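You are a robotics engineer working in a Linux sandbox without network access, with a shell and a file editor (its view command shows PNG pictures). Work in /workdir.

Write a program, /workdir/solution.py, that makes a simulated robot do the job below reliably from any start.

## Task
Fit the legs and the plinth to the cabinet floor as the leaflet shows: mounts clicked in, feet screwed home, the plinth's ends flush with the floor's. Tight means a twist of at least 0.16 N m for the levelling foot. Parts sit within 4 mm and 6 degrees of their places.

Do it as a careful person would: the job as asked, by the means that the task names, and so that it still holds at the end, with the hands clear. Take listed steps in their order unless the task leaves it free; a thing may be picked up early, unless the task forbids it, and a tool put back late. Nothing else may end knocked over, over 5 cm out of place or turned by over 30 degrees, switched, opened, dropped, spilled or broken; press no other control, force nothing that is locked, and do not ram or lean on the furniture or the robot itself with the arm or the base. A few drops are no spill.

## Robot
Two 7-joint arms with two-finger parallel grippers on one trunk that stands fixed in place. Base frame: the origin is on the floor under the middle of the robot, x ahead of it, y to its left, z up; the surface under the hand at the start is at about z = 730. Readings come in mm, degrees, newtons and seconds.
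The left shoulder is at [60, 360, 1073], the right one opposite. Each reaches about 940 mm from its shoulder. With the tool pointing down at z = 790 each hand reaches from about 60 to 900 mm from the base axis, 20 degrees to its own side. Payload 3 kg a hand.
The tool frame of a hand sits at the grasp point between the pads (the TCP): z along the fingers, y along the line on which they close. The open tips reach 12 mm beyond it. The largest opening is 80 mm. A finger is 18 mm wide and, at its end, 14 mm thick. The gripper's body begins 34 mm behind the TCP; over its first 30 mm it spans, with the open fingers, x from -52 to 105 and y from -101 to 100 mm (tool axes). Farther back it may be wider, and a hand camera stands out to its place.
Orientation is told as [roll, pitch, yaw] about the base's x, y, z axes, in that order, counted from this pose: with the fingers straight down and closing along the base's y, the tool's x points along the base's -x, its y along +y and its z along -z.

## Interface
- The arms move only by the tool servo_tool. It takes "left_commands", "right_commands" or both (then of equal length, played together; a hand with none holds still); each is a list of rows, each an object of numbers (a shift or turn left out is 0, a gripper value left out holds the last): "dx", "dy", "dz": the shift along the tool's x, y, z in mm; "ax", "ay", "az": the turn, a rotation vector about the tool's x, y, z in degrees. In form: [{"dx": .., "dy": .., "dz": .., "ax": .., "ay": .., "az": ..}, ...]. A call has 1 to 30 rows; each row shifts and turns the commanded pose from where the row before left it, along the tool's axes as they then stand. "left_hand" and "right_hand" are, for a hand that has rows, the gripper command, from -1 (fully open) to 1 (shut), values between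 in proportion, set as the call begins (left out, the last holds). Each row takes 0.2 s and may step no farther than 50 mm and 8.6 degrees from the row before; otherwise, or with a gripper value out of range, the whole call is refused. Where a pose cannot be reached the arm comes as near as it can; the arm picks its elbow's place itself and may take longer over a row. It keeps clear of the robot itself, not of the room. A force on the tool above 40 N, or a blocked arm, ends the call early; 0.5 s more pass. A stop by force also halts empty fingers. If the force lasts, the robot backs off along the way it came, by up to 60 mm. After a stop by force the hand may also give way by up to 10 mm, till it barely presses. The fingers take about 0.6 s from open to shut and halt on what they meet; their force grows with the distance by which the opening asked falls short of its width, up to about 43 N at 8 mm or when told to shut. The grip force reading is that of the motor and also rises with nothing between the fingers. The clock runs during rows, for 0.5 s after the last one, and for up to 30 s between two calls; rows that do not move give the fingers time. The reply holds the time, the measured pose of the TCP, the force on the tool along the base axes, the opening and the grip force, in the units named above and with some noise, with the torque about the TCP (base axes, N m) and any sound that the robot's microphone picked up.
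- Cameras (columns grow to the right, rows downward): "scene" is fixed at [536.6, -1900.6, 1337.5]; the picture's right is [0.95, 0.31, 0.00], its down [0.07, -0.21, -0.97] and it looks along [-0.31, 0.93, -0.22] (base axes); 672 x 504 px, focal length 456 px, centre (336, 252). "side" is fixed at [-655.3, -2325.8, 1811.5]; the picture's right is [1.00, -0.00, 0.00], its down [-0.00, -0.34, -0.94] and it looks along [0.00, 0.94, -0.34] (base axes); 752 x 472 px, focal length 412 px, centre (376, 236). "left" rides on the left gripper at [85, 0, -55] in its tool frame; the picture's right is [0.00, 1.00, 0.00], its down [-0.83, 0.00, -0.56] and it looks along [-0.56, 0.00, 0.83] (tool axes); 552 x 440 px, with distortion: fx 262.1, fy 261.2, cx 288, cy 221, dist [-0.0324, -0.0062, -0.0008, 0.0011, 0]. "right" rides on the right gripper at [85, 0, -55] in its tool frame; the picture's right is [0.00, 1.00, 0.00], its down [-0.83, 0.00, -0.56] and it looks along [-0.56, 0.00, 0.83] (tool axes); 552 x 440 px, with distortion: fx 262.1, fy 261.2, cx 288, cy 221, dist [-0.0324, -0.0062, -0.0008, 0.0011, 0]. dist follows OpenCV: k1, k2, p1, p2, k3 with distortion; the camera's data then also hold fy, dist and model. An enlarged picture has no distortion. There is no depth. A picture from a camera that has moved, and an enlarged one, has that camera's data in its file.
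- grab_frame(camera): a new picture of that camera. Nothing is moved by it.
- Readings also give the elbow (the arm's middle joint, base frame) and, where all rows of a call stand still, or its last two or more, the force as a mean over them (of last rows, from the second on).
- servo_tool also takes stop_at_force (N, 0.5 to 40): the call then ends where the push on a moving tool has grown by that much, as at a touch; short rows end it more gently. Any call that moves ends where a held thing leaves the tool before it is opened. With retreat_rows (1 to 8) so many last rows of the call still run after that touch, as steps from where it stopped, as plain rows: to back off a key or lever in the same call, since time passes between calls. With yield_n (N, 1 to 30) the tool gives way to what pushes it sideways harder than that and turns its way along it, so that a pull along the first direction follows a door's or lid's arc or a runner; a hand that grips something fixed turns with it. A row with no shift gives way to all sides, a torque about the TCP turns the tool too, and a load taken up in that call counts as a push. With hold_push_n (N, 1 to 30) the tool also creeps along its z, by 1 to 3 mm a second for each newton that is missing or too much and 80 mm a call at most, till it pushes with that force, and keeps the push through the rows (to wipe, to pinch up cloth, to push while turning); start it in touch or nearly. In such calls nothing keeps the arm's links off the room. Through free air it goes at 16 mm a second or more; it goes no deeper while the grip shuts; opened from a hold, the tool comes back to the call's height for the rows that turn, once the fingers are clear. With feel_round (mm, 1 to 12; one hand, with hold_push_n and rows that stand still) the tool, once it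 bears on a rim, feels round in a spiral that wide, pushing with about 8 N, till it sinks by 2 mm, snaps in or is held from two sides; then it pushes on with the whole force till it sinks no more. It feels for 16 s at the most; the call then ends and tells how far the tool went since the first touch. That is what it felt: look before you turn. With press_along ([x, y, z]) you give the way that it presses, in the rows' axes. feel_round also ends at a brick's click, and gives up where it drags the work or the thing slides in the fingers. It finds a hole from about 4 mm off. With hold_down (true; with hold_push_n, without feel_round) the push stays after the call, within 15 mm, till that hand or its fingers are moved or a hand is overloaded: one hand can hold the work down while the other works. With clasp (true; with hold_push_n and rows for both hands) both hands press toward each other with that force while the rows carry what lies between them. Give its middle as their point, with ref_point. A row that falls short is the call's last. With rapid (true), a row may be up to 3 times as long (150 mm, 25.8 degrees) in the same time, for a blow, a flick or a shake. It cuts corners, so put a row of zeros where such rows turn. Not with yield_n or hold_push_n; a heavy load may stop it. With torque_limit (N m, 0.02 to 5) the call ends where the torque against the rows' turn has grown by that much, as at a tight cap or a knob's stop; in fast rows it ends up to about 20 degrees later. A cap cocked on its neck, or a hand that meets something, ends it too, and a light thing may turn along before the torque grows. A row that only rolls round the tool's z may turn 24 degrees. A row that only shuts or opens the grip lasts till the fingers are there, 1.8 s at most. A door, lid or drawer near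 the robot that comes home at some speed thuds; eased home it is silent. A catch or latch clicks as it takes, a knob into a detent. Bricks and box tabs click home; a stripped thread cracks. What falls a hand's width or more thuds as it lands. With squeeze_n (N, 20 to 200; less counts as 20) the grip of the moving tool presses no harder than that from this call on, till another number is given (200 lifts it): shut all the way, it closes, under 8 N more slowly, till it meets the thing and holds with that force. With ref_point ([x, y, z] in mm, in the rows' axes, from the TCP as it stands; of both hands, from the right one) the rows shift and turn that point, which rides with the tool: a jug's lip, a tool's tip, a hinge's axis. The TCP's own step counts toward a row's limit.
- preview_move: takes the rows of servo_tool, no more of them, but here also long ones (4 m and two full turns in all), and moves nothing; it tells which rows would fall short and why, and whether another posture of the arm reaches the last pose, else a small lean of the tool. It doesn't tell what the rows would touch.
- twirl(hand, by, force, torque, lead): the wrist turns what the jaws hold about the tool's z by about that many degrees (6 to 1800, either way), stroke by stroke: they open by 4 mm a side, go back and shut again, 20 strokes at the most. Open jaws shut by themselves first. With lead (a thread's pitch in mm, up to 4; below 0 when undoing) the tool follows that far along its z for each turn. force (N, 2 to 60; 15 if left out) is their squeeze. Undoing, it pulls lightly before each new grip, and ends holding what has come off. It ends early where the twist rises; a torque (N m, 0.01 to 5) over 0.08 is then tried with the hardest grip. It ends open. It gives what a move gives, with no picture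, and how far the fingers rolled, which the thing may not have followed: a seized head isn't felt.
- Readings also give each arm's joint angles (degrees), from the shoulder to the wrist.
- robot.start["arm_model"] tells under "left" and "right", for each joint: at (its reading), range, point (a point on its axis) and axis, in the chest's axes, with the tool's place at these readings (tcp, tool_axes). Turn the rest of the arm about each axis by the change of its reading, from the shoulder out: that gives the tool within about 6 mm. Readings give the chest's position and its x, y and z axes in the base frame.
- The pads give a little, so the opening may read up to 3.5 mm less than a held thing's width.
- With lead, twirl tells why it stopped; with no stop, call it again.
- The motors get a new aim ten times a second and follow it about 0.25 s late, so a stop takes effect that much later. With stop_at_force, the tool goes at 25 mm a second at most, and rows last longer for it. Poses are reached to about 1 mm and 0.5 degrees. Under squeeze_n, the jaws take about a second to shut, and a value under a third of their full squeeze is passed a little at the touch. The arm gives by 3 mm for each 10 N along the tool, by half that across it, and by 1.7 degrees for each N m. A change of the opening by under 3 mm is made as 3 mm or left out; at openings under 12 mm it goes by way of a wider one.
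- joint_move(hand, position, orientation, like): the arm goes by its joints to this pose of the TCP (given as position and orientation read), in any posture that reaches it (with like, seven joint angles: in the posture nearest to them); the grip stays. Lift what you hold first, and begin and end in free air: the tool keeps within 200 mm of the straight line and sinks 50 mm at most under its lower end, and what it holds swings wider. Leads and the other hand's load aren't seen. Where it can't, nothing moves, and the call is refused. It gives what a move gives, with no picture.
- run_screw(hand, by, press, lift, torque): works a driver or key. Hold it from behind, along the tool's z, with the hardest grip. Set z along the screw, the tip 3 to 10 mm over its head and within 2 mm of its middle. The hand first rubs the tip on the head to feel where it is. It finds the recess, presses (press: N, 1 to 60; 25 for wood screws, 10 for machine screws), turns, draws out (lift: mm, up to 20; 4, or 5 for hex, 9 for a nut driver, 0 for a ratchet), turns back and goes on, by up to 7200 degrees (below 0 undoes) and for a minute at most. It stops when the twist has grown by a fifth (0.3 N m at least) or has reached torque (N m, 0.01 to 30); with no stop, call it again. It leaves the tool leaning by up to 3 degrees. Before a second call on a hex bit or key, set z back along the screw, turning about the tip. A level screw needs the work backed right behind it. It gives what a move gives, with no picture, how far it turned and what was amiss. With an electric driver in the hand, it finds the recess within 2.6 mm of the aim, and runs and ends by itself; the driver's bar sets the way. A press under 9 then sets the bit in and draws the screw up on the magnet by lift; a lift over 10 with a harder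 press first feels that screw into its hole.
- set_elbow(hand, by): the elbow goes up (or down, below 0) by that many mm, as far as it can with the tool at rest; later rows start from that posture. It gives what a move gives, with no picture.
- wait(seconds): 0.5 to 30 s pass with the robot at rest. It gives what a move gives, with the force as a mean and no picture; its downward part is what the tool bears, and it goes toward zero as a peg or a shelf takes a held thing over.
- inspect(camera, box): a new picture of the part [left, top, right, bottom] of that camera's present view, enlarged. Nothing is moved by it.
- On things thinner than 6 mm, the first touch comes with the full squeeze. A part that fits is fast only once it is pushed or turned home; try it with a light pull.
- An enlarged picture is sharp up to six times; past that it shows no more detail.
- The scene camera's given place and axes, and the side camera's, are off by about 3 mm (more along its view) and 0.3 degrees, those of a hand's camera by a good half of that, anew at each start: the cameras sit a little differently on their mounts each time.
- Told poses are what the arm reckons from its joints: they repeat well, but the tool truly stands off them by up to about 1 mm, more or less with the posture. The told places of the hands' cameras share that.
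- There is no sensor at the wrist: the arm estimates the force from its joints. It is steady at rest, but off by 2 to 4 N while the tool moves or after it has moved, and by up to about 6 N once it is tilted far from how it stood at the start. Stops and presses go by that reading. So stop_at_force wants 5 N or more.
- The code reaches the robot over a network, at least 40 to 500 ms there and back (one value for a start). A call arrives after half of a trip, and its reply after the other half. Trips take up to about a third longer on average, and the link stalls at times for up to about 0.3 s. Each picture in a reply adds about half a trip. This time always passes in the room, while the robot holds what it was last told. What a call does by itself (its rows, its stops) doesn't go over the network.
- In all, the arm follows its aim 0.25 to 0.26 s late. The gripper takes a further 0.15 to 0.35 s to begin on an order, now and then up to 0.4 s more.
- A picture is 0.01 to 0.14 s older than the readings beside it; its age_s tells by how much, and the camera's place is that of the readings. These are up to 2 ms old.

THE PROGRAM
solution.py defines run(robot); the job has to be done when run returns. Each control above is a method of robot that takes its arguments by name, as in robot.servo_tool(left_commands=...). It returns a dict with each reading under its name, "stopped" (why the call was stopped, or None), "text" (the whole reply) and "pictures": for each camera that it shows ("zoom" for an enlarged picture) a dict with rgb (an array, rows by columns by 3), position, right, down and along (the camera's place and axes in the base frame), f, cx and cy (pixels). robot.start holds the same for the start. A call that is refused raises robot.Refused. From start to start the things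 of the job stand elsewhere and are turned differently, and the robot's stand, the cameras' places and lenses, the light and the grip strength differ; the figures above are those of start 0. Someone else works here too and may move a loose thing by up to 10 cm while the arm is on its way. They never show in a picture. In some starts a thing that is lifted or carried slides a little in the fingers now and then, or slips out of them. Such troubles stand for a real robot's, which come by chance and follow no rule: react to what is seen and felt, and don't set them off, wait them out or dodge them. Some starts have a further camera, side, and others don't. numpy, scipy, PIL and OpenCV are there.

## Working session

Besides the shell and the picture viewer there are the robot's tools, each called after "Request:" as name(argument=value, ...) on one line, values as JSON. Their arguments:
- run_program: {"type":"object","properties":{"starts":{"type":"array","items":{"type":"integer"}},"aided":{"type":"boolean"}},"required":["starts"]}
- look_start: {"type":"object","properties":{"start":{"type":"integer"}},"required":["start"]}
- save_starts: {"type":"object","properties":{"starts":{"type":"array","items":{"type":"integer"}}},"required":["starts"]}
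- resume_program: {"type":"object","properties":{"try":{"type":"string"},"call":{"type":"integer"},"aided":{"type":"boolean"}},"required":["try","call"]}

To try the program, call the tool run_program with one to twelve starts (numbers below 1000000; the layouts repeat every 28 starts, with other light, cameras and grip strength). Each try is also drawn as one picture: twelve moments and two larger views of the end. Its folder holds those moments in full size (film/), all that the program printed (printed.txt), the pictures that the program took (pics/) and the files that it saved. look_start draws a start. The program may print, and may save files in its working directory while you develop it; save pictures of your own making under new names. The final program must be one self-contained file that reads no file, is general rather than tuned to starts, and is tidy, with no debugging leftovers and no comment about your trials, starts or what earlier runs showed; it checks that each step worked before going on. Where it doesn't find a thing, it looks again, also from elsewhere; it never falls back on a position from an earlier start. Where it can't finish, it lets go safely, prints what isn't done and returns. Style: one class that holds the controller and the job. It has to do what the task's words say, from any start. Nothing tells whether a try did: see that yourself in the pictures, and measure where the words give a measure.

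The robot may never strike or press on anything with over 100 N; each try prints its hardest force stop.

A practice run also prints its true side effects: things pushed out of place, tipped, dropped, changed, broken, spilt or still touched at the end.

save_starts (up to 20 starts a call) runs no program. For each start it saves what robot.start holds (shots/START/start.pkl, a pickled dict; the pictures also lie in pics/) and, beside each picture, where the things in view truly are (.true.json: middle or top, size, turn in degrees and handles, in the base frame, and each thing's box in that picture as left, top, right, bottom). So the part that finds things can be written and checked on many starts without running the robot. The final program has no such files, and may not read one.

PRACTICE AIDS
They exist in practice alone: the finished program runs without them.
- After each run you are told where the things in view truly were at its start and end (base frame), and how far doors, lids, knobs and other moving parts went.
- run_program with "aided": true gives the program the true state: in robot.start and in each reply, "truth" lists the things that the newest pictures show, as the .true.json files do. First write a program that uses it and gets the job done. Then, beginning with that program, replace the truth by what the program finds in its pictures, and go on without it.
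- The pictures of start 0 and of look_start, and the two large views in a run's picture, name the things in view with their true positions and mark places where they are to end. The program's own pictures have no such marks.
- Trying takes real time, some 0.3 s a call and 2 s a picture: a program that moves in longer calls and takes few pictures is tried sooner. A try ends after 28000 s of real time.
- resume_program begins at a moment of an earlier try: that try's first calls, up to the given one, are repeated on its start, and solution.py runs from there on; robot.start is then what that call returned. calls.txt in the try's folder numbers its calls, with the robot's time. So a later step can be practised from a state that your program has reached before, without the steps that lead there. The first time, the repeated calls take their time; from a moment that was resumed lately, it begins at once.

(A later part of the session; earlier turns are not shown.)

```bash
cd /workdir && cat dev/p1_geom.py dev/p2_models.py
```

```text
"""Fits leg mounts, plinth clips, legs, levelling feet and the plinth to a cabinet floor.

Lengths are in mm and poses are 4x4 matrices in the robot's base frame.
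"""
from functools import lru_cache
from itertools import islice, product
from types import SimpleNamespace as Record

import cv2
import numpy as np
from scipy import ndimage
from scipy.spatial.transform import Rotation

X, Y, Z = np.eye(3)


# ---------------------------------------------------------------- poses

def turn(axis, degrees):
    return cv2.Rodrigues(np.radians(degrees) * np.asarray(axis, float))[0]


def pose(rotation=np.eye(3), position=(0, 0, 0)):
    out = np.eye(4)
    out[:3, :3], out[:3, 3] = rotation, position
    return out


def inverse(frame):
    return pose(frame[:3, :3].T, -frame[:3, :3].T @ frame[:3, 3])


def apply(frame, points):
    return np.asarray(points, float) @ frame[:3, :3].T + frame[:3, 3]


def shifted(frame, by):
    return pose(frame[:3, :3], frame[:3, 3] + by)


def turned(frame, rotation, about):
    """A pose turned, in the axes that it is given in, about one of its own points."""
    return pose(rotation @ frame[:3, :3], apply(frame, about) - rotation @ frame[:3, :3] @ about)


def unit(vector):
    return vector / np.maximum(np.linalg.norm(vector, axis=-1, keepdims=True), 1e-9)


def turn_between(first, second):
    """Rotation vector (degrees, base axes) from one pose's orientation to another's."""
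    return Rotation.from_matrix(second[:3, :3] @ first[:3, :3].T).as_rotvec(degrees=True)


def distance(first, second):
    return float(np.linalg.norm(first[:3, 3] - second[:3, 3]))


def angle(first, second):
    return float(np.degrees(np.arccos(np.clip(((first[:3, :3] * second[:3, :3]).sum() - 1) / 2, -1, 1))))


def lean(frame):
    """Degrees between a pose's z axis and straight up."""
    return float(np.degrees(np.arccos(np.clip(frame[2, 2], -1, 1))))


def heading(vector):
    return float(np.degrees(np.arctan2(vector[1], vector[0])))


def wrapped(degrees, period=360):
    return (degrees + period / 2) % period - period / 2


# ---------------------------------------------------------------- shapes

def circle(radius, x=0.0, y=0.0, sides=32):
    angles = np.arange(sides) * 2 * np.pi / sides
    return np.c_[x + radius * np.cos(angles), y + radius * np.sin(angles)]


def rectangle(x0, x1, y0, y1):
    return np.array([[x0, y0], [x1, y0], [x1, y1], [x0, y1]], float)


def square(side):
    return rectangle(-side / 2, side / 2, -side / 2, side / 2)


def rounded_square(side, radius):
    angles = np.radians(np.linspace(0, 90, 5))
    corner = side / 2 - radius + radius * np.c_[np.cos(angles), np.sin(angles)]
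    return np.vstack([corner @ turn(Z, 90 * k)[:2, :2].T for k in range(4)])


def prism(outline, bottom, top, holes=(), soft=False):
    """An upright convex prism with holes in its top. Soft edges only count as outlines."""
    along = unit(np.roll(outline, -1, 0) - outline)
    walls = np.c_[along[:, 1], -along[:, 0], np.zeros(len(outline))]
    lower, upper = (np.c_[outline, np.full(len(outline), z)] for z in (bottom, top))
    edges = []
    for i in range(len(outline)):
        j = (i + 1) % len(outline)
        edges.append((upper[i], upper[j], Z, walls[i], soft))
        edges.append((lower[i], lower[j], -Z, walls[i], soft))
        edges.append((lower[j], upper[j], walls[i], walls[j], soft or len(outline) > 4))
    for hole in holes:
        rim = np.c_[hole, np.full(len(hole), top)]
        for a, b in zip(rim, np.roll(rim, -1, 0)):
            edges.append((a, b, Z, np.cross(Z, unit(b - a)), soft))
    offsets = np.r_[(walls * lower).sum(1), top, -bottom]
    return Record(corners=np.vstack([lower, upper]), normals=np.vstack([walls, Z, -Z]), offsets=offsets, edges=edges)


def rod(radius, x, bottom, top):
    """An upright cylinder of which only the sides count as edges."""
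    solid = prism(circle(radius, x, sides=16), bottom, top)
    solid.edges = solid.edges[2::3]
    return solid


def shape(*solids, spacing=2.0, most=100):
    """Solids joined to one body, with points along its edges for matching and over its skin for clearance."""
    rows, skin = [], []
    for solid in solids:
        for a, b, face, other, outline_only in solid.edges:
            count = int(np.clip(np.linalg.norm(b - a) / spacing + 0.37, 1, most))
            for share in (np.arange(count) + 0.5) / count:
                rows.append(np.r_[a + share * (b - a), unit(b - a), face, other, outline_only])
        skin.append(solid.corners)
    rows = np.array(rows)
    skin = np.vstack(skin + [rows[:, :3]])
    skin = skin[np.unique(np.round(skin / 4), axis=0, return_index=True)[1]]
    corners = np.vstack([solid.corners for solid in solids])
    return Record(solids=solids, points=rows[:, :3], tangents=rows[:, 3:6], faces=rows[:, 6:9], others=rows[:, 9:12],
                  outline_only=rows[:, 12] > 0, skin=skin, corners=corners,
                  middle=(corners.min(0) + corners.max(0)) / 2)


def hidden(solids, points, eye, grow=-0.1):
    """Which points lie behind or inside the solids, seen from the eye."""
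    out = np.zeros(len(points), bool)
    for solid in solids:
        outside = points @ solid.normals.T - (solid.offsets + grow)
        rate = (eye - points) @ solid.normals.T
        crossing = -outside / np.where(np.abs(rate) < 1e-9, 1e-9, rate)
        enters = np.where(rate < -1e-9, crossing, 0).max(1).clip(0)
        leaves = np.where(rate < -1e-9, 1, crossing).min(1).clip(None, 1)
        out |= enters < leaves
    return out


# ---------------------------------------------------------------- pictures

def make_view(picture):
    """A picture without distortion, its camera's pose (x right, y down, z along) and what stands in front of it."""
    axes = Rotation.from_matrix(np.c_[picture["right"], picture["down"], picture["along"]]).as_matrix()
    lens = np.array([[picture["f"], 0, picture["cx"] - 0.5], [0, picture.get("fy", picture["f"]), picture["cy"] - 0.5], Z])
    rgb = np.asarray(picture["rgb"])
    size = rgb.shape[1::-1]
    if np.any(picture.get("dist", 0)):
        maps = cv2.initUndistortRectifyMap(lens, np.array(picture["dist"], float), None, lens, size, cv2.CV_32FC1)
        rgb = cv2.remap(rgb, *maps, cv2.INTER_CUBIC, borderMode=cv2.BORDER_REPLICATE)
    return Record(rgb=rgb, pose=pose(axes, picture["position"]), lens=lens, size=np.array(size), blurred={}, blockers=[])


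def project(view, points):
    local = apply(inverse(view.pose), np.atleast_2d(points))
    return (local[:, :2] / np.maximum(local[:, 2:], 1.0)).clip(-3, 3) * np.diag(view.lens)[:2] + view.lens[:2, 2]


def in_picture(view, pixels, border=2):
    return ((pixels >= border) & (pixels <= view.size - 1 - border)).all(1)


def blocked(view, points):
    out = np.zeros(len(points), bool)
    for body, at in view.blockers:
        back = inverse(at)
        out |= hidden(body.solids, apply(back, points), apply(back, view.pose[:3, 3]), grow=0.6)
    return out


def log_image(view, step=1):
    if step not in view.blurred:
        view.blurred[step] = np.log(cv2.GaussianBlur(view.rgb.astype(np.float32), (0, 0), 0.8 * step) + 14)
    return view.blurred[step]


def sample(image, pixels):
    return cv2.remap(image, pixels.astype(np.float32), None, cv2.INTER_LINEAR, borderMode=cv2.BORDER_REPLICATE)


def edge_marks(image, faint):
    """An image's edges as the cosine and sine of twice their direction, so that crossing edges cancel."""
    gx, gy = cv2.Sobel(image, -1, 0, 1), cv2.Sobel(image, -1, 1, 0)
    xx, yy, xy = (cv2.GaussianBlur(cv2.transform(item, np.ones((1, 3))), (0, 0), 0.7) for item in (gx * gx, gy * gy, gx * gy))
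    return np.stack([yy - xx, -2 * xy]) / (cv2.dilate(xx + yy, np.ones((3, 3))) + faint)


def visible_edges(view, body, at):
    """The indices of the body's edge points that the picture should show."""
    eye = apply(inverse(at), view.pose[:3, 3])
    facing, other = (((eye - body.points) * normals).sum(1) > 0 for normals in (body.faces, body.others))
    index = np.flatnonzero(np.where(body.outline_only, facing ^ other, facing | other))
    index = index[in_picture(view, project(view, apply(at, body.points[index])), 3)]
    index = index[~hidden(body.solids, body.points[index], eye)]
    return index[~blocked(view, apply(at, body.points[index]))]


def edge_stencil(view, body, at):
    """The pixels of the body's visible edges, and their directions in the form of edge marks."""
    index = visible_edges(view, body, at)[::2]
    points = apply(at, body.points[index])
    pixels = project(view, points)
    along = project(view, points + 0.1 * body.tangents[index] @ at[:3, :3].T) - pixels
    doubled = 2 * np.arctan2(along[:, 0], along[:, 1])
    return pixels, np.float32([np.cos(doubled), np.sin(doubled)]) / (len(index) + 20)


def slides(view, body, starts, spread):
    """The starts, shifted to where the picture matches their edges, best first. Spread: covariance of the shift."""
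    shown = body.points[visible_edges(view, body, starts[0])]
    if len(shown) < 3:
        return starts
    centre = apply(starts[0], shown.mean(0))
    rates = (project(view, centre + np.eye(3)) - project(view, centre)).T
    step = int(np.clip(0.7 * np.linalg.norm(rates, 2) + 0.5, 1, 4))
    lateral = rates @ spread @ rates.T / step ** 2
    reach = int(min(3.5 * np.sqrt(lateral.diagonal().max()) + 1, 45))
    offsets = np.mgrid[-reach:reach + 1, -reach:reach + 1][::-1].transpose(1, 2, 0)
    likely = np.exp(-0.01 * (offsets @ np.linalg.inv(lateral) * offsets).sum(2))
    marks = np.pad(edge_marks(log_image(view, step)[::step, ::step].copy(), 0.04), ((0, 0), (reach,) * 2, (reach,) * 2))
    windows = np.lib.stride_tricks.sliding_window_view(marks, likely.shape, (1, 2))
    ray, found = unit(centre - view.pose[:3, 3]), [(0, starts[0])]
    deeper = 1.5 * ray / np.sqrt(ray @ np.linalg.solve(spread, ray))
    for start in (shifted(start, k * deeper) for start in starts for k in ((0, 1, -1) if deeper @ ray > 3 else (0,))):
        pixels, stencil = edge_stencil(view, body, start)
        columns, rows = np.int32(pixels / step).T
        merit = np.einsum("ij,ijkl->kl", stencil, windows[:, rows, columns]) * likely
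        peaks = (merit == ndimage.maximum_filter(merit, 5)) & (merit > 0.75 * merit.max())
        found += [(value, shifted(start, spread @ rates.T @ np.linalg.solve(lateral, offset) / step))
                  for value, offset in zip(merit[peaks], offsets[peaks])]
    return [start for _, start in sorted(found, key=lambda each: -each[0])]


def match_edges(view, body, at, reach):
    """For the body's visible edge points: how far (mm, across the edge) the picture shows an edge, and how clearly."""
    index = visible_edges(view, body, at)
    if len(index) < 3:
        return None
    points, tangents = apply(at, body.points[index]), body.tangents[index] @ at[:3, :3].T
    across = unit(np.cross(points - view.pose[:3, 3], tangents))
    pixels = project(view, points)
    along = unit(project(view, points + 0.1 * tangents) - pixels)
    normal = along[:, ::-1] * [1, -1]
    scale = ((project(view, points + 0.1 * across) - pixels) * normal).sum(1) / 0.1
    normal, scale = normal * np.sign(scale)[:, None], np.abs(scale).clip(1e-3)
    span = max(reach * np.median(scale), 2.0)
    step = 1 if span < 12 else 2 if span < 26 else 4
    offsets = np.arange(-int(span / step) - 3, int(span / step) + 4) * step
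    lines = pixels[:, None] + offsets[None, :, None] * normal[:, None]
    profile = sum(sample(log_image(view, step), lines + k * step * along[:, None]) for k in (-1.5, 0, 1.5)) / 3
    slope = np.linalg.norm(profile[:, 2:] - profile[:, :-2], axis=2) / np.sqrt(3)
    before, here, after = slope[:, :-2], slope[:, 1:-1], slope[:, 2:]
    merit = (here >= before) * (here >= after) * here / (here + 0.12) * np.exp(-(offsets[2:-2] / span) ** 2)
    rows, best = np.arange(len(index)), merit.argmax(1)
    before, here, after = before[rows, best], here[rows, best], after[rows, best]
    peak = offsets[2:-2][best] + step * (0.5 * (after - before) / np.maximum(2 * here - before - after, 1e-6)).clip(-1, 1)
    return Record(index=index, points=points, across=across, miss=peak / scale, grain=1 / np.median(scale),
                  clarity=here ** 2 / (here ** 2 + 0.045 ** 2) * (merit[rows, best] > 0))


def edge_terms(found, about, reach):
    """Rows, residuals and robust weights of the least squares problem for a small turn about a point and a shift."""
    rows = np.c_[np.cross(found.points - about, found.across) * np.pi / 180, found.across]
    spread = max(reach / 3, 0.6 * found.grain)
    weight = found.clarity / (1 + (found.miss / spread) ** 2) ** 2 / max(spread, 0.3) ** 2
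    return rows, found.miss, weight


def fit_pose(views, body, start, slack, reaches=(4, 3, 2, 2, 1.2, 0.8, 0.6), axes=np.eye(3)):
    """Moves a body till its edges lie on the pictures'. Slack: expected error of the start about and along the axes."""
    at, about = start, apply(start, body.middle)
    both = np.kron(np.eye(2), axes)
    prior = both @ np.diag(1 / np.square(slack)) @ both.T
    for reach in reaches:
        centre = apply(at, body.middle)
        matrix, vector = prior.copy(), -prior @ np.r_[turn_between(start, at), centre - about]
        for view in views:
            found = match_edges(view, body, at, reach)
            if found:
                rows, miss, weight = edge_terms(found, centre, reach)
                matrix += (rows.T * weight) @ rows
                vector += (rows.T * weight) @ miss
        step = np.linalg.solve(matrix, vector)
        rotation = Rotation.from_rotvec(step[:3], degrees=True).as_matrix() @ at[:3, :3]
        at = pose(rotation, centre + step[3:] - rotation @ body.middle)
    return at


def edge_score(views, body, at, within=0.6):
    """The share of the body's visible edges that the pictures confirm."""
    marks = []
    for view in views:
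        found = match_edges(view, body, at, 1.5 * within)
        if found:
            marks.append(found.clarity * np.exp(-(found.miss / max(within, found.grain)) ** 2))
    marks = np.concatenate(marks or [[]])
    return float(marks.sum() / max(len(marks), 25))


# ---------------------------------------------------------------- the things and the hand

TABLE = 730.0
FLOOR_TOP = TABLE + 26
SEATS = [(55, -112), (55, 112), (-40, -112), (-40, 112)]
FRONT = (2, 3)
NEEDED = {"mount": 4, "clip": 2, "leg": 4, "foot": 4}
PLATE, LEG_LENGTH, CHANNEL = 3.0, 77.5, 37.2

SOCKET = prism(rounded_square(51.9, 5.7), 0.1, 2.9, soft=True), prism(square(30.15), 3, 24, [square(22.7)])
SHAPES = {
    "mount": shape(*SOCKET, *(prism(circle(3.9, x, sides=12), -10.6, 0, soft=True) for x in (-16, 16))),
    "seated mount": shape(*SOCKET),
    "clip": shape(prism(square(37.4), 0, 18, [square(31)]), prism(rectangle(18, 30, -6, 6), 0, 17.95, soft=True),
                  prism(rectangle(29.2, 31.6, -15.85, 15.85), 0, 33.6, soft=True),
                  prism(rectangle(42.9, 45.4, -15.85, 15.85), 0, 17.6, soft=True),
                  prism(rectangle(31, 43.5, -15.8, 15.8), 0, 3.1, soft=True)),
    "leg": shape(prism(rounded_square(22.1, 1.0), 0, 20.8, soft=True),
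                 prism(circle(14.55), 20.8, LEG_LENGTH, [circle(10.28)]), spacing=1.4),
    "foot": shape(prism(circle(22.9, sides=48), 0, 15.7), prism(circle(8.8, sides=16), -13, 0, soft=True)),
    "floor": shape(prism(rectangle(-90, 90, -150, 150), -8, 0,
                         [circle(4.25, x, y + dy, 24) for x, y in SEATS for dy in (-16, 16)], soft=True), spacing=4),
    "plinth": shape(prism(rectangle(-5, 5, -150, 150), 0, 85), spacing=4),
    "stand": shape(prism(rectangle(-5, 5, -150, 150), 0, 85),
                   *(prism(rectangle(x, x + 12.5, -100.5, 100.5), -6, 14.5) for x in (-18, 5.5)), spacing=1.3, most=40),
    "mount board": shape(prism(rectangle(-80, 80, -85, 85), 0, 18), spacing=5),
    "leg board": shape(prism(rectangle(-130, 130, -75, 75), 0, 20), spacing=5),
    "leaflet": shape(prism(rectangle(0, 340, -210, 210), -1, 0, soft=True), spacing=6),
}
JIG = shape(prism(rectangle(-104, 104, -164, 164), -26, -5), spacing=50)
PEGS = shape(rod(3.9, -16, -9.5, -3), rod(3.9, 16, -9.5, -3), spacing=0.4)
RAILS = shape(prism(rectangle(-20, 20, -102, 102), -6, 16), spacing=50)

# The share of a thing's edges that a close picture has to confirm for it to count as seen, and as seen for sure.
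SEEN = {"mount": 0.5, "clip": 0.55, "leg": 0.5, "foot": 0.4, "floor": 0.6, "plinth": 0.5}
SURE = {"mount": 0.7, "clip": 0.75, "leg": 0.65, "foot": 0.6, "floor": 0.8, "plinth": 0.7}

# How each thing may lie: its turn from upright, the yaw after which it looks the same, the steps to try and a weight.
RESTS = {
    "mount": [(turn(X, 0), 90, 10, 1), (turn(X, 27), 360, 15, 0.95), (turn(X, 118), 360, 15, 0.85),
              (turn(Y, 118), 360, 15, 0.85), (turn(X, 180), 90, 15, 0.85)],
    "clip": [(turn(X, 0), 360, 10, 1), (turn(X, 90), 360, 15, 0.85), (turn(X, -90), 360, 15, 0.85),
             (turn(Y, 90), 360, 15, 0.85), (turn(Y, -90), 360, 15, 0.85), (turn(Y, 131), 360, 15, 0.85),
             (turn(Y, -162), 360, 15, 0.85)],
    "leg": [(turn(X, 0), 90, 90, 1), (turn(X, 90), 360, 10, 0.95), (turn(X, 180), 90, 30, 0.85)],
    "foot": [(turn(X, 0), 360, 360, 1), (turn(X, 39), 360, 20, 0.95), (turn(X, 90), 360, 15, 0.85),
             (turn(X, 180), 360, 360, 0.85)],
    "floor": [(turn(X, 0), 360, 2, 1)],
    "stand": [(turn(X, 0), 180, 1, 1)],
    "mount board": [(turn(X, 0), 180, 2, 1)],
    "leg board": [(turn(X, 0), 180, 2, 1)],
    "leaflet": [(turn(Z, -25) @ turn(Y, -57), 50, 1, 1)],
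}

DOWN = np.diag([-1.0, 1.0, -1.0])
CAMERA = pose(np.c_[Y, [-0.8269, 0, -0.5624], [-0.5624, 0, 0.8269]], [85, 0, -55])
HANDS = ("left", "right")
ROW_KEYS = ("dx", "dy", "dz", "ax", "ay", "az")
SIDE = {"left": 1, "right": -1}
OTHER = {"left": "right", "right": "left"}


def finger_boxes(gap):
    """The fingers in the tool's frame, as rows of x0, x1, y0, y1, z0, z1."""
    half = gap / 2
    boxes = np.array([[-9, 9, half, half + 14, -6, 12], [-10, 10, half + 7, half + 21, -16, -6],
                      [-11, 11, half + 11, half + 27, -34, -16]])
    return np.vstack([boxes, boxes[:, [0, 1, 3, 2, 4, 5]] * [1, 1, -1, -1, 1, 1]])


PALM_BOXES = np.array([[-19, 19, -103, 103, -70, -34], [-28, 28, -103, 103, -150, -70], [-54, -19, -18, 18, -84, -45],
                       [72, 110, -15, 15, -85, -47], [19, 80, -8, 8, -100, -70]], float)


def box_body(boxes):
    return Record(solids=[prism(rectangle(*box[:4]), *box[4:]) for box in boxes])


def tool_pose(position, yaw=0.0, tilt=(0, 0, 0)):
    """The tool pointing down, turned by yaw and then leant by a level rotation vector."""
    return pose(turn(tilt, 1) @ turn(Z, yaw) @ DOWN, position)


def yaw_and_tilt(tool):
    x, y, z = tool[:3, 2]
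    tilt = unit(np.array([y, -x, 0])) * np.degrees(np.arctan2(np.hypot(x, y), -z))
    return heading(turn(tilt, -1) @ -tool[:3, 0]), tilt


def viewpoint(target, away, slope, bearing, facing_back=False):
    """The tool pose whose camera looks at a point from that far, down that slope and along that bearing."""
    pitch = 55.8 - slope if not facing_back else 124.2 - slope
    tool = tool_pose((0, 0, 0), bearing + 180 * facing_back, -pitch * turn(Z, bearing) @ Y)
    camera = tool @ CAMERA
    return shifted(tool, target - away * camera[:3, 2] - camera[:3, 3])
```

```bash
cd /workdir && cat dev/p3_find.py dev/p4_plan.py
```

```text
# ---------------------------------------------------------------- finding things

CELL, LAYER = 2.0, 4.0
GRID_X, GRID_Y = np.arange(-60, 1360, CELL), np.arange(-1040, 1040, CELL)


def cells(points):
    """Row and column of the grid under each point."""
    index = np.round((np.atleast_2d(points)[:, :2] - [GRID_X[0], GRID_Y[0]]) / CELL).astype(int)
    return tuple(index.clip(0, [len(GRID_X) - 1, len(GRID_Y) - 1]).T)


def zone(centre, x0, x1, y0, y1):
    """The cells of the grid, short of its borders, within a rectangle that is counted from a centre."""
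    x, y = GRID_X[:, None] - centre[0], GRID_Y - centre[1]
    return (x > x0) & (x < x1) & (y > y0) & (y < y1) & (np.abs(GRID_X[:, None] - 650) < 470) & (np.abs(GRID_Y) < 780)


def footprint(corners, grow=0):
    """The cells of the grid under a convex body."""
    out = np.zeros((len(GRID_X), len(GRID_Y)), np.uint8)
    outline = cv2.convexHull(np.int32(np.c_[cells(corners)[::-1]]))
    cv2.fillConvexPoly(out, outline, 1)
    cv2.polylines(out, [outline], True, 1, 1 + grow)
    return out > 0


def sighted(kind, at, score):
    """A thing as it is first seen."""
    return Record(kind=kind, pose=at, score=score, pegs_known=False, studied=False, moves=0)


def placed(things):
    return [(SHAPES[thing.kind], thing.pose) for thing in things]


def corners(thing):
    return apply(thing.pose, SHAPES[thing.kind].corners)


def middle(thing):
    return apply(thing.pose, SHAPES[thing.kind].middle)


def apart(first, second):
    """The level distance between two points."""
    return float(np.hypot(first[0] - second[0], first[1] - second[1]))


def resting(kind, rotation, spot, level):
    """The pose of a thing that lies turned like this with its middle over a spot."""
    body = SHAPES[kind]
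    return pose(rotation, np.r_[spot[:2] - (rotation @ body.middle)[:2], level - (body.corners @ rotation[2]).min()])


def uprighted(kind, at):
    """A pose that leans only by the error of its fit, set straight."""
    if lean(at) > 5:
        return at
    rotation, centre = turn(Z, heading(at[:3, 0])), SHAPES[kind].middle
    return pose(rotation, apply(at, centre) - rotation @ centre)


def silhouette(view, bodies, grow=0):
    """The pixels that these bodies cover."""
    covered = np.zeros(view.size[::-1], np.uint8)
    for body, at in bodies:
        for solid in body.solids:
            outline = cv2.convexHull(np.int32(8 * project(view, apply(at, solid.corners))))
            cv2.fillConvexPoly(covered, outline, 1, shift=3)
    return cv2.dilate(covered, np.ones((2 * grow + 1,) * 2)) if grow else covered


def clear_pixels(view, bodies):
    """How much each pixel counts: nothing where the hand or these bodies are, little where it looks aslant."""
    clear = cv2.erode(1 - silhouette(view, view.blockers + bodies), np.ones((7, 7)), borderValue=0)
    pixels = np.dstack([*np.meshgrid(*map(np.arange, view.size)), np.ones(clear.shape)])
    steepness = -unit(pixels @ np.linalg.inv(view.lens).T) @ view.pose[2, :3]
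    return np.float32(clear * np.clip((steepness - 0.55) / 0.3, 0, 1))


def laid_flat(view, image, box, height):
    """An image drawn onto a level plane, over a box (two slices) of the grid."""
    xs, ys = GRID_X[box[0]], GRID_Y[box[1]]
    plane = np.c_[CELL * Y, CELL * X, [xs[0], ys[0], height] - view.pose[:3, 3]]
    return cv2.warpPerspective(image, view.lens @ view.pose[:3, :3].T @ plane, (len(ys), len(xs)),
                               flags=cv2.INTER_LINEAR | cv2.WARP_INVERSE_MAP)


def edge_layers(views, covers):
    """A function that gives, for each level plane above the table, the edges on which the views agree there."""
    images = [(view, np.log(view.rgb.astype(np.float32) + 14), clear_pixels(view, covers)) for view in views]

    @lru_cache(maxsize=None)
    def layer(index):
        total = np.zeros((3, len(GRID_X), len(GRID_Y)), np.float32)
        for view, image, clear in images:
            (top, bottom), (left, right) = cells(view.pose[:3, 3] + [[-640], [640]])
            box = np.s_[top:bottom + 1, left:right + 1]
            flat, weight = (laid_flat(view, item, box, TABLE + index * LAYER) for item in (image, clear))
            total[(slice(None), *box)] += *edge_marks(flat, 0.15) * weight, weight
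        return total[:2] / (total[2] + 0.2)

    return layer


def match_from_above(layer, kind, at, box):
    """How well a thing's edges, as seen from above, are there when it is shifted to each cell of a box."""
    body, up = SHAPES[kind], at[2, :3]
    facing, other = (normals @ up > 0.03 for normals in (body.faces, body.others))
    index = np.flatnonzero(np.where(body.outline_only, facing ^ other, facing | other)
                           & (np.abs(body.tangents @ up) < 0.86) & (apply(at, body.points)[:, 2] < TABLE + 120))
    index = index[~hidden(body.solids, body.points[index], 1e5 * up)][::2]
    points, tangents = apply(at, body.points[index]), body.tangents[index] @ at[:3, :3].T
    doubled = 2 * np.arctan2(tangents[:, 1], tangents[:, 0])
    marks = np.c_[np.cos(doubled), np.sin(doubled)]
    marks -= marks.mean(0) * (1 if kind in NEEDED else 0.5)
    marks = np.float32(marks / np.sqrt(len(marks) * np.square(marks).sum()))
    rows, columns = box
    total = np.zeros((rows.stop - rows.start, columns.stop - columns.start), np.float32)
    for (i, j, k), mark in zip(np.round((points - TABLE * Z) / [CELL, CELL, LAYER]).astype(int), marks):
        window = layer(k)[:, rows.start + i:rows.stop + i, columns.start + j:columns.stop + j]
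        total += mark[0] * window[0] + mark[1] * window[1]
    return total


def candidates(layer, kind, area, level, count, rests=None):
    """The best few places and poses for a kind of thing that rests on a level within an area of the grid."""
    box = ndimage.find_objects(area.astype(int))[0]
    best, chosen, poses = np.zeros(area[box].shape, np.float32), np.zeros(area[box].shape, int), []
    for rotation, period, step, weight in RESTS[kind][:rests]:
        for yaw in np.arange(0, period, step):
            poses.append(resting(kind, turn(Z, yaw) @ rotation, np.zeros(2), level))
            score = weight * match_from_above(layer, kind, poses[-1], box) * area[box]
            chosen[score > best] = len(poses) - 1
            best = np.maximum(best, score)
    peaks = np.argwhere((best == ndimage.maximum_filter(best, 25)) & (best > 0.1))
    things = [sighted(kind, shifted(poses[chosen[i, j]], [GRID_X[box[0]][i], GRID_Y[box[1]][j], 0]), best[i, j])
              for i, j in peaks]
    return sorted(things, key=lambda thing: -thing.score)[:count]


def find_fixture(layer, views, kind, area, level):
    """The one thing of a large kind within an area, or None."""
    things = candidates(layer, kind, area, level, 4)
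    slack, reaches = [0.01, 0.01, 1, 2, 2, 0.3], (4, 3, 3)
    if kind == "stand":
        things = [sighted(kind, thing.pose @ pose(position=(across, along, 0)), thing.score)
                  for thing in things[:2] for across in range(-20, 21, 4) for along in (-8, 0, 8)]
    if kind == "leaflet":
        slack, reaches = [1, 6, 3, 15, 25, 2], (24, 16, 12, 8, 6, 4, 3)
    for thing in things:
        thing.pose = fit_pose(views, SHAPES[kind], thing.pose, slack, reaches)
        thing.score *= edge_score(views, SHAPES[kind], thing.pose)
    return max((thing for thing in things if thing.score > 0.08), key=lambda thing: thing.score, default=None)


def thinned(things, rivals):
    """The things, best first, that have no more than so many better ones at their place."""
    kept = []
    for thing in sorted(things, key=lambda thing: -thing.score):
        if sum(apart(middle(thing), middle(other)) < 34 for other in kept) <= rivals:
            kept.append(thing)
    return kept


def find_parts(views, wanted, grounds, covers, doubts):
    """What may be the wanted parts, likeliest first. Grounds: area, level and how many ways to lie. Doubts: false finds."""
    layer = edge_layers(views, covers)
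    found = [thing for kind in wanted for area, level, rests in grounds
             for thing in candidates(layer, kind, area, level, 12, rests)]
    for thing in found:
        thing.score *= 0.8 ** sum(kind == thing.kind and apart(spot, middle(thing)) < 15 for kind, spot in doubts)
    things = thinned(found, 1)[:2 * sum(wanted.values()) + 14]
    for thing in things:
        at = fit_pose(views, SHAPES[thing.kind], thing.pose, [1, 1, 8, 3, 3, 1], (5, 4, 3, 3))
        thing.pose = uprighted(thing.kind, at)
        thing.score *= np.sqrt(edge_score(views, SHAPES[thing.kind], at))
    winners = thinned(things, 0)
    for thing in things:
        thing.score = thing.score if any(thing is winner for winner in winners) else min(0.85 * thing.score, 0.16)
    return [thing for thing in thinned(things, 1) if thing.score > 0.07]


def emptied(view, things):
    """A view with these parts painted out."""
    rgb = cv2.inpaint(view.rgb, silhouette(view, placed(things), 6), 3, cv2.INPAINT_TELEA)
    return Record(rgb=rgb, pose=view.pose, lens=view.lens, blurred={})


def novelty(view, empty):
    """For each pixel, from -1 to 1, how surely it shows something that a view from the same place didn't."""
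    marks = np.c_[square(200) + view.pose[:2, 3], np.full(4, FLOOR_TOP)]
    warp = cv2.getPerspectiveTransform(*(np.float32(project(each, marks)) for each in (empty, view)))
    change = log_image(view) - cv2.warpPerspective(log_image(empty), warp, view.size, borderMode=cv2.BORDER_REPLICATE)
    change -= np.median(change, (0, 1))
    darker = -change.mean(2)
    tint = np.linalg.norm(change + darker[..., None], axis=2)
    sure = cv2.morphologyEx(np.maximum(tint / 0.11, darker / 0.45), cv2.MORPH_OPEN, np.ones((3, 3)))
    return np.clip(3 * sure - 3, -1, 1)


def shows_as_new(views, thing):
    """Whether the views show something new over most of a part's silhouette."""
    news = np.concatenate([view.news[silhouette(view, placed([thing])) > 0] for view in views])
    return news.sum() > 0.3 * np.abs(news).sum() + 50


def new_spots(views, area):
    """The few points above an area of the grid that most of the views show as new."""
    box, heights = ndimage.find_objects(area.astype(int))[0], TABLE + np.arange(12, 110, 8)
    layers = [sum(laid_flat(view, view.news, box, z) for view in views)
              / (sum(laid_flat(view, np.abs(view.news), box, z) for view in views) + 0.7) * area[box] for z in heights]
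    sure = ndimage.uniform_filter(np.array(layers), (2, 9, 9))
    peaks = np.argwhere((sure == ndimage.maximum_filter(sure, (2 * len(heights), 25, 25))) & (sure > 0.15))
    peaks = sorted(peaks, key=lambda peak: -sure[tuple(peak)])[:4]
    return [np.array([GRID_X[box[0]][i], GRID_Y[box[1]][j], heights[k]]) for k, i, j in peaks]


def any_turns(kind):
    """Turns of a part that are spread evenly over all the ways that it may lie."""
    count, period = 200, RESTS[kind][0][1]
    leans = np.degrees(np.arccos(np.linspace(1, -1, count)))
    return [turn(Z, 137.5 * index) @ turn(Y, leans[index]) @ turn(Z, spin)
            for index in range(count) for spin in np.arange(0, period, 360 if kind == "foot" else 22.5)]


def patch_round(view, image, spot):
    """A view's image round a spot in pixels of 1.7 mm, and a smaller view in which to draw stencils to slide over it."""
    zoom = apply(inverse(view.pose), spot)[2] / view.lens[1, 1] / 1.7
    warp = np.c_[zoom * np.eye(3)[:, :2], [*(36 - zoom * project(view, spot)[0]), 1]]
    image = cv2.warpAffine(image, warp[:2] + [0, 0, 32], (136, 136), borderMode=cv2.BORDER_REPLICATE)
    return Record(image=image, pose=view.pose, lens=warp @ view.lens, size=np.array([72, 72]), blockers=[])


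def any_poses(patches, kind, spot, stencil):
    """A part near a spot in all its turns, best first by how well its stencils match the patches, with these merits."""
    body, places, found = SHAPES[kind], spot + np.mgrid[-33:34:2.2, -33:34:2.2, -24:25:4].reshape(3, -1).T, []
    shifts = [np.int32(np.round(project(patch, places)) - 4).clip(0, 64) @ [1, 65] for patch in patches]
    likely = np.exp(-np.square((places - spot) / 70).sum(1))
    for rotation in any_turns(kind):
        at = pose(rotation, spot - rotation @ body.middle)
        merit = likely * sum(cv2.matchTemplate(patch.image, stencil(patch, body, at), cv2.TM_CCORR).ravel()[shift]
                             for patch, shift in zip(patches, shifts))
        merit[places[:, 2] - spot[2] + apply(at, body.corners)[:, 2].min() < TABLE - 7] = -np.inf
        found.append((shifted(at, places[merit.argmax()] - spot), merit.max()))
    return sorted(found, key=lambda each: -each[1])


def stray(views, kind, spot):
    """A part near a spot, turned any way, whose silhouettes best cover what is new in the views."""
    patches = sorted((patch_round(view, view.news, spot) for view in views),
                     key=lambda patch: -np.abs(patch.image[44:92, 44:92]).sum())[:4]
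    return sighted(kind, *any_poses(patches, kind, spot, lambda patch, *body: np.float32(silhouette(patch, [body])))[0])


def drawn_edges(patch, body, at):
    image, (pixels, stencil) = np.zeros((*patch.size, 2), np.float32), edge_stencil(patch, body, at)
    np.add.at(image, tuple(np.int32(np.round(pixels)).T[::-1]), stencil.T)
    return image


def free_fit(views, kind, spot, ground):
    """The pose of a part near a spot, turned any way and above the ground, that close views confirm best, and its score.

    The views disagree by a few mm, so each is scored after a small fit of its own.
    """
    body, fits = SHAPES[kind], []
    patches = [patch_round(view, log_image(view, 4), spot) for view in views]
    for patch in patches:
        patch.image = np.dstack(edge_marks(patch.image, 0.04))
    for start, _ in any_poses(patches, kind, spot, drawn_edges)[:30]:
        at = fit_pose(views, body, start, [15, 15, 15, 5, 5, 5], (7, 6, 5, 4, 4, 3, 3))
        own = [fit_pose([view], body, at, [4, 4, 4, 2, 2, 2], (3, 3, 2, 2, 1.2, 0.8)) for view in views]
        skin = apply(at, body.skin)
        buried = np.mean(skin[:, 2] < ground[cells(skin)] - 5)
        covered = np.mean([blocked(view, skin) for view in views])
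        score = np.mean([edge_score([view], body, each) for view, each in zip(views, own)])
        fits.append((at, score - buried - 0.4 * covered ** 2))
    return max(fits, key=lambda fit: fit[1])


def best_fit(views, kind, starts, slack, axes=np.eye(3), enough=0.85, tries=8):
    """The best pose, and its score, that the fits give from where these starts match the last of the pictures."""
    body, best = SHAPES[kind], (starts[0], 0.0)
    for start in slides(views[-1], body, starts, axes * np.square(slack[3:]) @ axes.T)[:tries]:
        at = fit_pose(views, body, start, slack, (3, 2, 2, 1.2, 1.2, 0.8, 0.6), axes)
        best = max(best, (at, edge_score(views, body, at)), key=lambda fit: fit[1])
        if best[1] > enough:
            break
    return best

# ---------------------------------------------------------------- room for the hand

MARGINS = {14: 0.0, 8: 0.5, 4: 1.5, 2: 4.0}

# Where a part may be gripped firmly enough to fit it: a point, the closing line (None: any across its axis), the
# width and a cost.
FIRM_GRIPS = {
    "mount": [((0, 0, 14.5), axis, 30, 0) for axis in (X, Y)],
    "clip": [((0, 0, 9), Y, 37.4, 0)],
    "leg": [((0, 0, 66), None, 29, 0), ((0, 0, 48), None, 29, 0.7), ((0, 0, 32), None, 29, 1.5)],
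    "foot": [((0, 0, 8), None, 46, 0)],
    "plinth": [((0, y, 69), X, 10, abs(y) / 20) for y in range(-120, 121, 20)],
}
# Where else it may be gripped only to move it.
ROUGH_GRIPS = {
    "mount": [(off * np.cross(Z, axis) + 1.5 * Z, axis, 52, 4 + abs(off) / 10) for axis in (X, Y) for off in (0, -16, 16)]
             + [((0, 0, -6), X, 40, 7)] + [((x, 0, -6), Y, 7.8, 7) for x in (-16, 16)],
    "clip": [((13.4, 0, 9), X, 64, 5), ((30.4, 0, 27), Y, 31.7, 5), ((44, 0, 9), Y, 31.7, 5)]
            + [((x, y, 9), Z, 18, 5) for x, y in ((-17, 0), (0, -17), (0, 17))],
    "leg": [((0, 0, 10), axis, 22, 4) for axis in (X, Y)],
    "foot": [((0, 0, -9), None, 17.6, 5)] + [((*point, 8), Z, 15.7, 5) for point in circle(19, sides=8)],
}
SKEW = 14

# The leans at which a part may be let go on the table; from most of them it tips over into a more upright rest.
LEANS = {"mount": (0, 27, 45, 60, 105, 118), "clip": (0, 25, 45, 90), "leg": (0, 90), "foot": (0, 39, 55, 90, 100)}


def box_points(boxes, spacing):
    clouds = []
    for box in boxes:
        steps = [np.linspace(low, high, int((high - low) / spacing) + 2) for low, high in box.reshape(3, 2)]
        grid = np.stack(np.meshgrid(*steps), -1).reshape(-1, 3)
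        clouds.append(grid[((grid == box[::2]) | (grid == box[1::2])).any(1)])
    return np.vstack(clouds)


@lru_cache(maxsize=None)
def finger_points(gap):
    return box_points(finger_boxes(gap), 4)


PALM = np.vstack([box_points(PALM_BOXES, 8)] + [np.c_[circle(46), np.full(32, z)] for z in range(-200, -105, 10)])
HULL = np.vstack([box_points(PALM_BOXES, 300), PALM[-320::4]])
BOWL = np.array([turn(Z, yaw) @ turn(Y, dip) @ X for dip in range(0, 91, 10) for yaw in range(0, 360, 10 + dip // 3)])


def headroom(tools):
    """How far above the table the hand, short of its fingers, is in one pose or in each of several."""
    return (tools[..., 2, :3] @ HULL.T).min(-1) + tools[..., 2, 3] - TABLE


def wrist_centre(tool, shoulder):
    """Where the forearm ends: beside the tool's axis, on the side of the shoulder."""
    hub = tool[:3, 3] - 207 * tool[:3, 2]
    return hub + 88 * unit(shoulder - hub - (shoulder - hub) @ tool[:3, 2] * tool[:3, 2])


def arm_points(tool, shoulder):
    """Points on the hand behind the fingers, on the wrist and under the end of the forearm."""
    wrist = wrist_centre(tool, shoulder)
    inward = unit(unit(shoulder - wrist) + 0.15 * Z)
    across = unit(np.cross(tool[:3, 2], inward))
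    centres = wrist + np.array([-45 * across, 0 * across, 45 * across, 60 * inward, 120 * inward])
    return np.vstack([apply(tool, PALM), (centres[:, None] + 56 * BOWL).reshape(-1, 3)])


def height_maps(centre, bodies):
    """The height of all that stands on the table, and the same grown sideways by each margin.

    Beyond the workplace round the centre, the room counts as taken.
    """
    heights = np.where(np.abs(GRID_Y - centre[1]) > 600, TABLE + 240, TABLE) + 700 * (GRID_X[:, None] > centre[0] + 400)
    heights = heights.astype(np.float32)
    for body, at in bodies:
        for solid in body.solids:
            points = apply(at, solid.corners)
            rows, columns = cells(points)
            box = np.s_[rows.min():rows.max() + 1, columns.min():columns.max() + 1]
            top = np.full(heights[box].shape, points[:, 2].max())
            for normal, offset in zip(solid.normals @ at[:3, :3].T, solid.offsets):
                if normal[2] > 0.2:
                    rest = offset + normal @ at[:3, 3] - normal[0] * GRID_X[box[0], None] - normal[1] * GRID_Y[box[1]]
                    top = np.minimum(top, rest / normal[2])
            heights[box] = np.maximum(heights[box], top * footprint(points)[box])
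    discs = {margin: cv2.getStructuringElement(cv2.MORPH_ELLIPSE, (margin + 1, margin + 1)) for margin in MARGINS}
    return {0: heights, **{margin: cv2.dilate(heights, disc) for margin, disc in discs.items()}}


def crowding(room, points):
    """The cost of the margin that these points keep from everything; endless if they keep none."""
    under = cells(points)
    return next((cost for margin, cost in MARGINS.items() if (points[:, 2] > room[margin][under] + 1).all()), np.inf)


def closing_lines(thing, axis, skewed):
    """The directions, either way round, in which the fingers may close on a part: square to it or skewed."""
    rotation = thing.pose[:3, :3]
    if axis is not None:
        lines = [rotation @ axis, -rotation @ axis]
    else:
        level = unit(np.cross(rotation[:, 2], Z)) if 1 < lean(thing.pose) < 179 else rotation[:, 0]
        lines = [turn(rotation[:, 2], degrees) @ level for degrees in range(0, 360, 15)]
    if skewed:
        others = [other for other in rotation.T[2 * (axis is None):] if abs(other @ lines[0]) < 0.5]
        lines = [unit(line + np.tan(np.radians(skew)) * other) for line in lines for other in others for skew in (-SKEW, SKEW)]
    return [line for line in lines if abs(line[2]) < 0.55]


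def grasps(thing, most_slant):
    """The ways to grip a part: firm ones that far off its axis at most, or with None any.

    Back is the way out; spots are the places on the pads (tool x and z) where the grip may lie.
    """
    up, grips = thing.pose[:3, 2], [(*grip, True) for grip in FIRM_GRIPS[thing.kind]]
    spots = [(0, z) for z in (0, 3, 6, 8.5, 11.5)]
    if most_slant is None:
        grips += [(*grip, False) for grip in ROUGH_GRIPS[thing.kind]]
        spots += [(7, 5), (-7, 5), (7, 10.5), (-7, 10.5)] + [(0, 15), (0, 18), (0, 20)] * (thing.kind == "leg")
    for (point, axis, width, cost, firm), skewed in product(grips, (False, True)[:1 + (most_slant is None)]):
        for closing in closing_lines(thing, axis, skewed):
            back = unit(Z - closing[2] * closing)
            coaxial = np.degrees(np.arctan2(np.cross(back, up) @ closing, back @ up))
            for pitch in wrapped(coaxial, 7.5) + np.arange(-60, 61, 7.5):
                along = turn(closing, pitch) @ -back
                slant = np.degrees(np.arccos(np.clip(-along @ up, -1, 1)))
                tool = pose(np.c_[np.cross(closing, along), closing, along], apply(thing.pose, point))
                if slant <= (most_slant or 180) and headroom(tool) > -12:
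                    yield Record(tool=tool, back=back, width=width + 5 * skewed, firm=firm and not skewed, spots=spots,
                                 cost=cost + 5 * skewed + 0.03 * slant + 4 * abs(closing[2]))


def grips_cleanly(thing, tool, grasp):
    """Whether the hand comes down round a part, and closes, without touching it anywhere but at the grip."""
    points = np.vstack([finger_points(grasp.width + 2), finger_points(min(grasp.width + 14, 80)), PALM[PALM[:, 2] > -60]])
    local = inverse(thing.pose)
    points = apply(local @ tool, points[np.linalg.norm(points, axis=1) < 90])
    return not hidden(SHAPES[thing.kind].solids, points, 1e5 * local[:3, :3] @ grasp.back, grow=0.8).any()


def straightenings(thing):
    """The turns in which a part may be let go on the table: ever less upright ones, and at last the present one."""
    rotation, now = thing.pose[:3, :3], lean(thing.pose)
    axes = [unit(np.cross(rotation[:, 2], Z))] if 5 < now < 172 else [rotation[:, 0], rotation[:, 1]]
    return [[turn(axis, now - then) @ rotation for axis in axes] for then in LEANS[thing.kind] if then < now - 20] + [[rotation]]


def free_run(room, thing, way):
    """How far a part can slide along a level way before it meets something."""
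    skin = apply(thing.pose, SHAPES[thing.kind].skin)
    buried = [np.sum(room[0][cells(skin + far * way)] > skin[:, 2] + 5) for far in range(0, 81, 5)]
    return 5 * next((index for index, count in enumerate(buried[1:]) if count > buried[0] + 3), 16)


def shoves(thing, way, length):
    """The ways to move a part with shut fingers, as a cost, a start and a run: push it from behind or stroke its top."""
    skin, centre = apply(thing.pose, SHAPES[thing.kind].skin), middle(thing)
    low, top = np.sort(skin[:, 2])[[0, -1]]
    behind = centre + (((skin - centre) @ way).min() - 19) * way
    crest = skin[skin[:, 2] > top - 3]
    crest = crest.mean(0) + max(((crest - crest.mean(0)) @ way).max() - 9, 0) * way
    tilts = [0 * X] + [turn(Z, bearing) @ X * tilt for tilt in (30, 45) for bearing in range(0, 360, 30)]
    for yaw, tilt in product(range(0, 360, 30), tilts):
        tool = tool_pose((0, 0, 0), yaw, tilt)
        tips = apply(tool, finger_points(0))
        for height in (low + 6, centre[2], top - 10):
            yield (height - low) / 10, shifted(tool, np.r_[behind[:2], height + 12]), (length + 5) * way
        yield 8, shifted(tool, crest + 3 * Z - tips[tips[:, 2] < tips[:, 2].min() + 1].mean(0)), 28 * way - 15 * Z
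```

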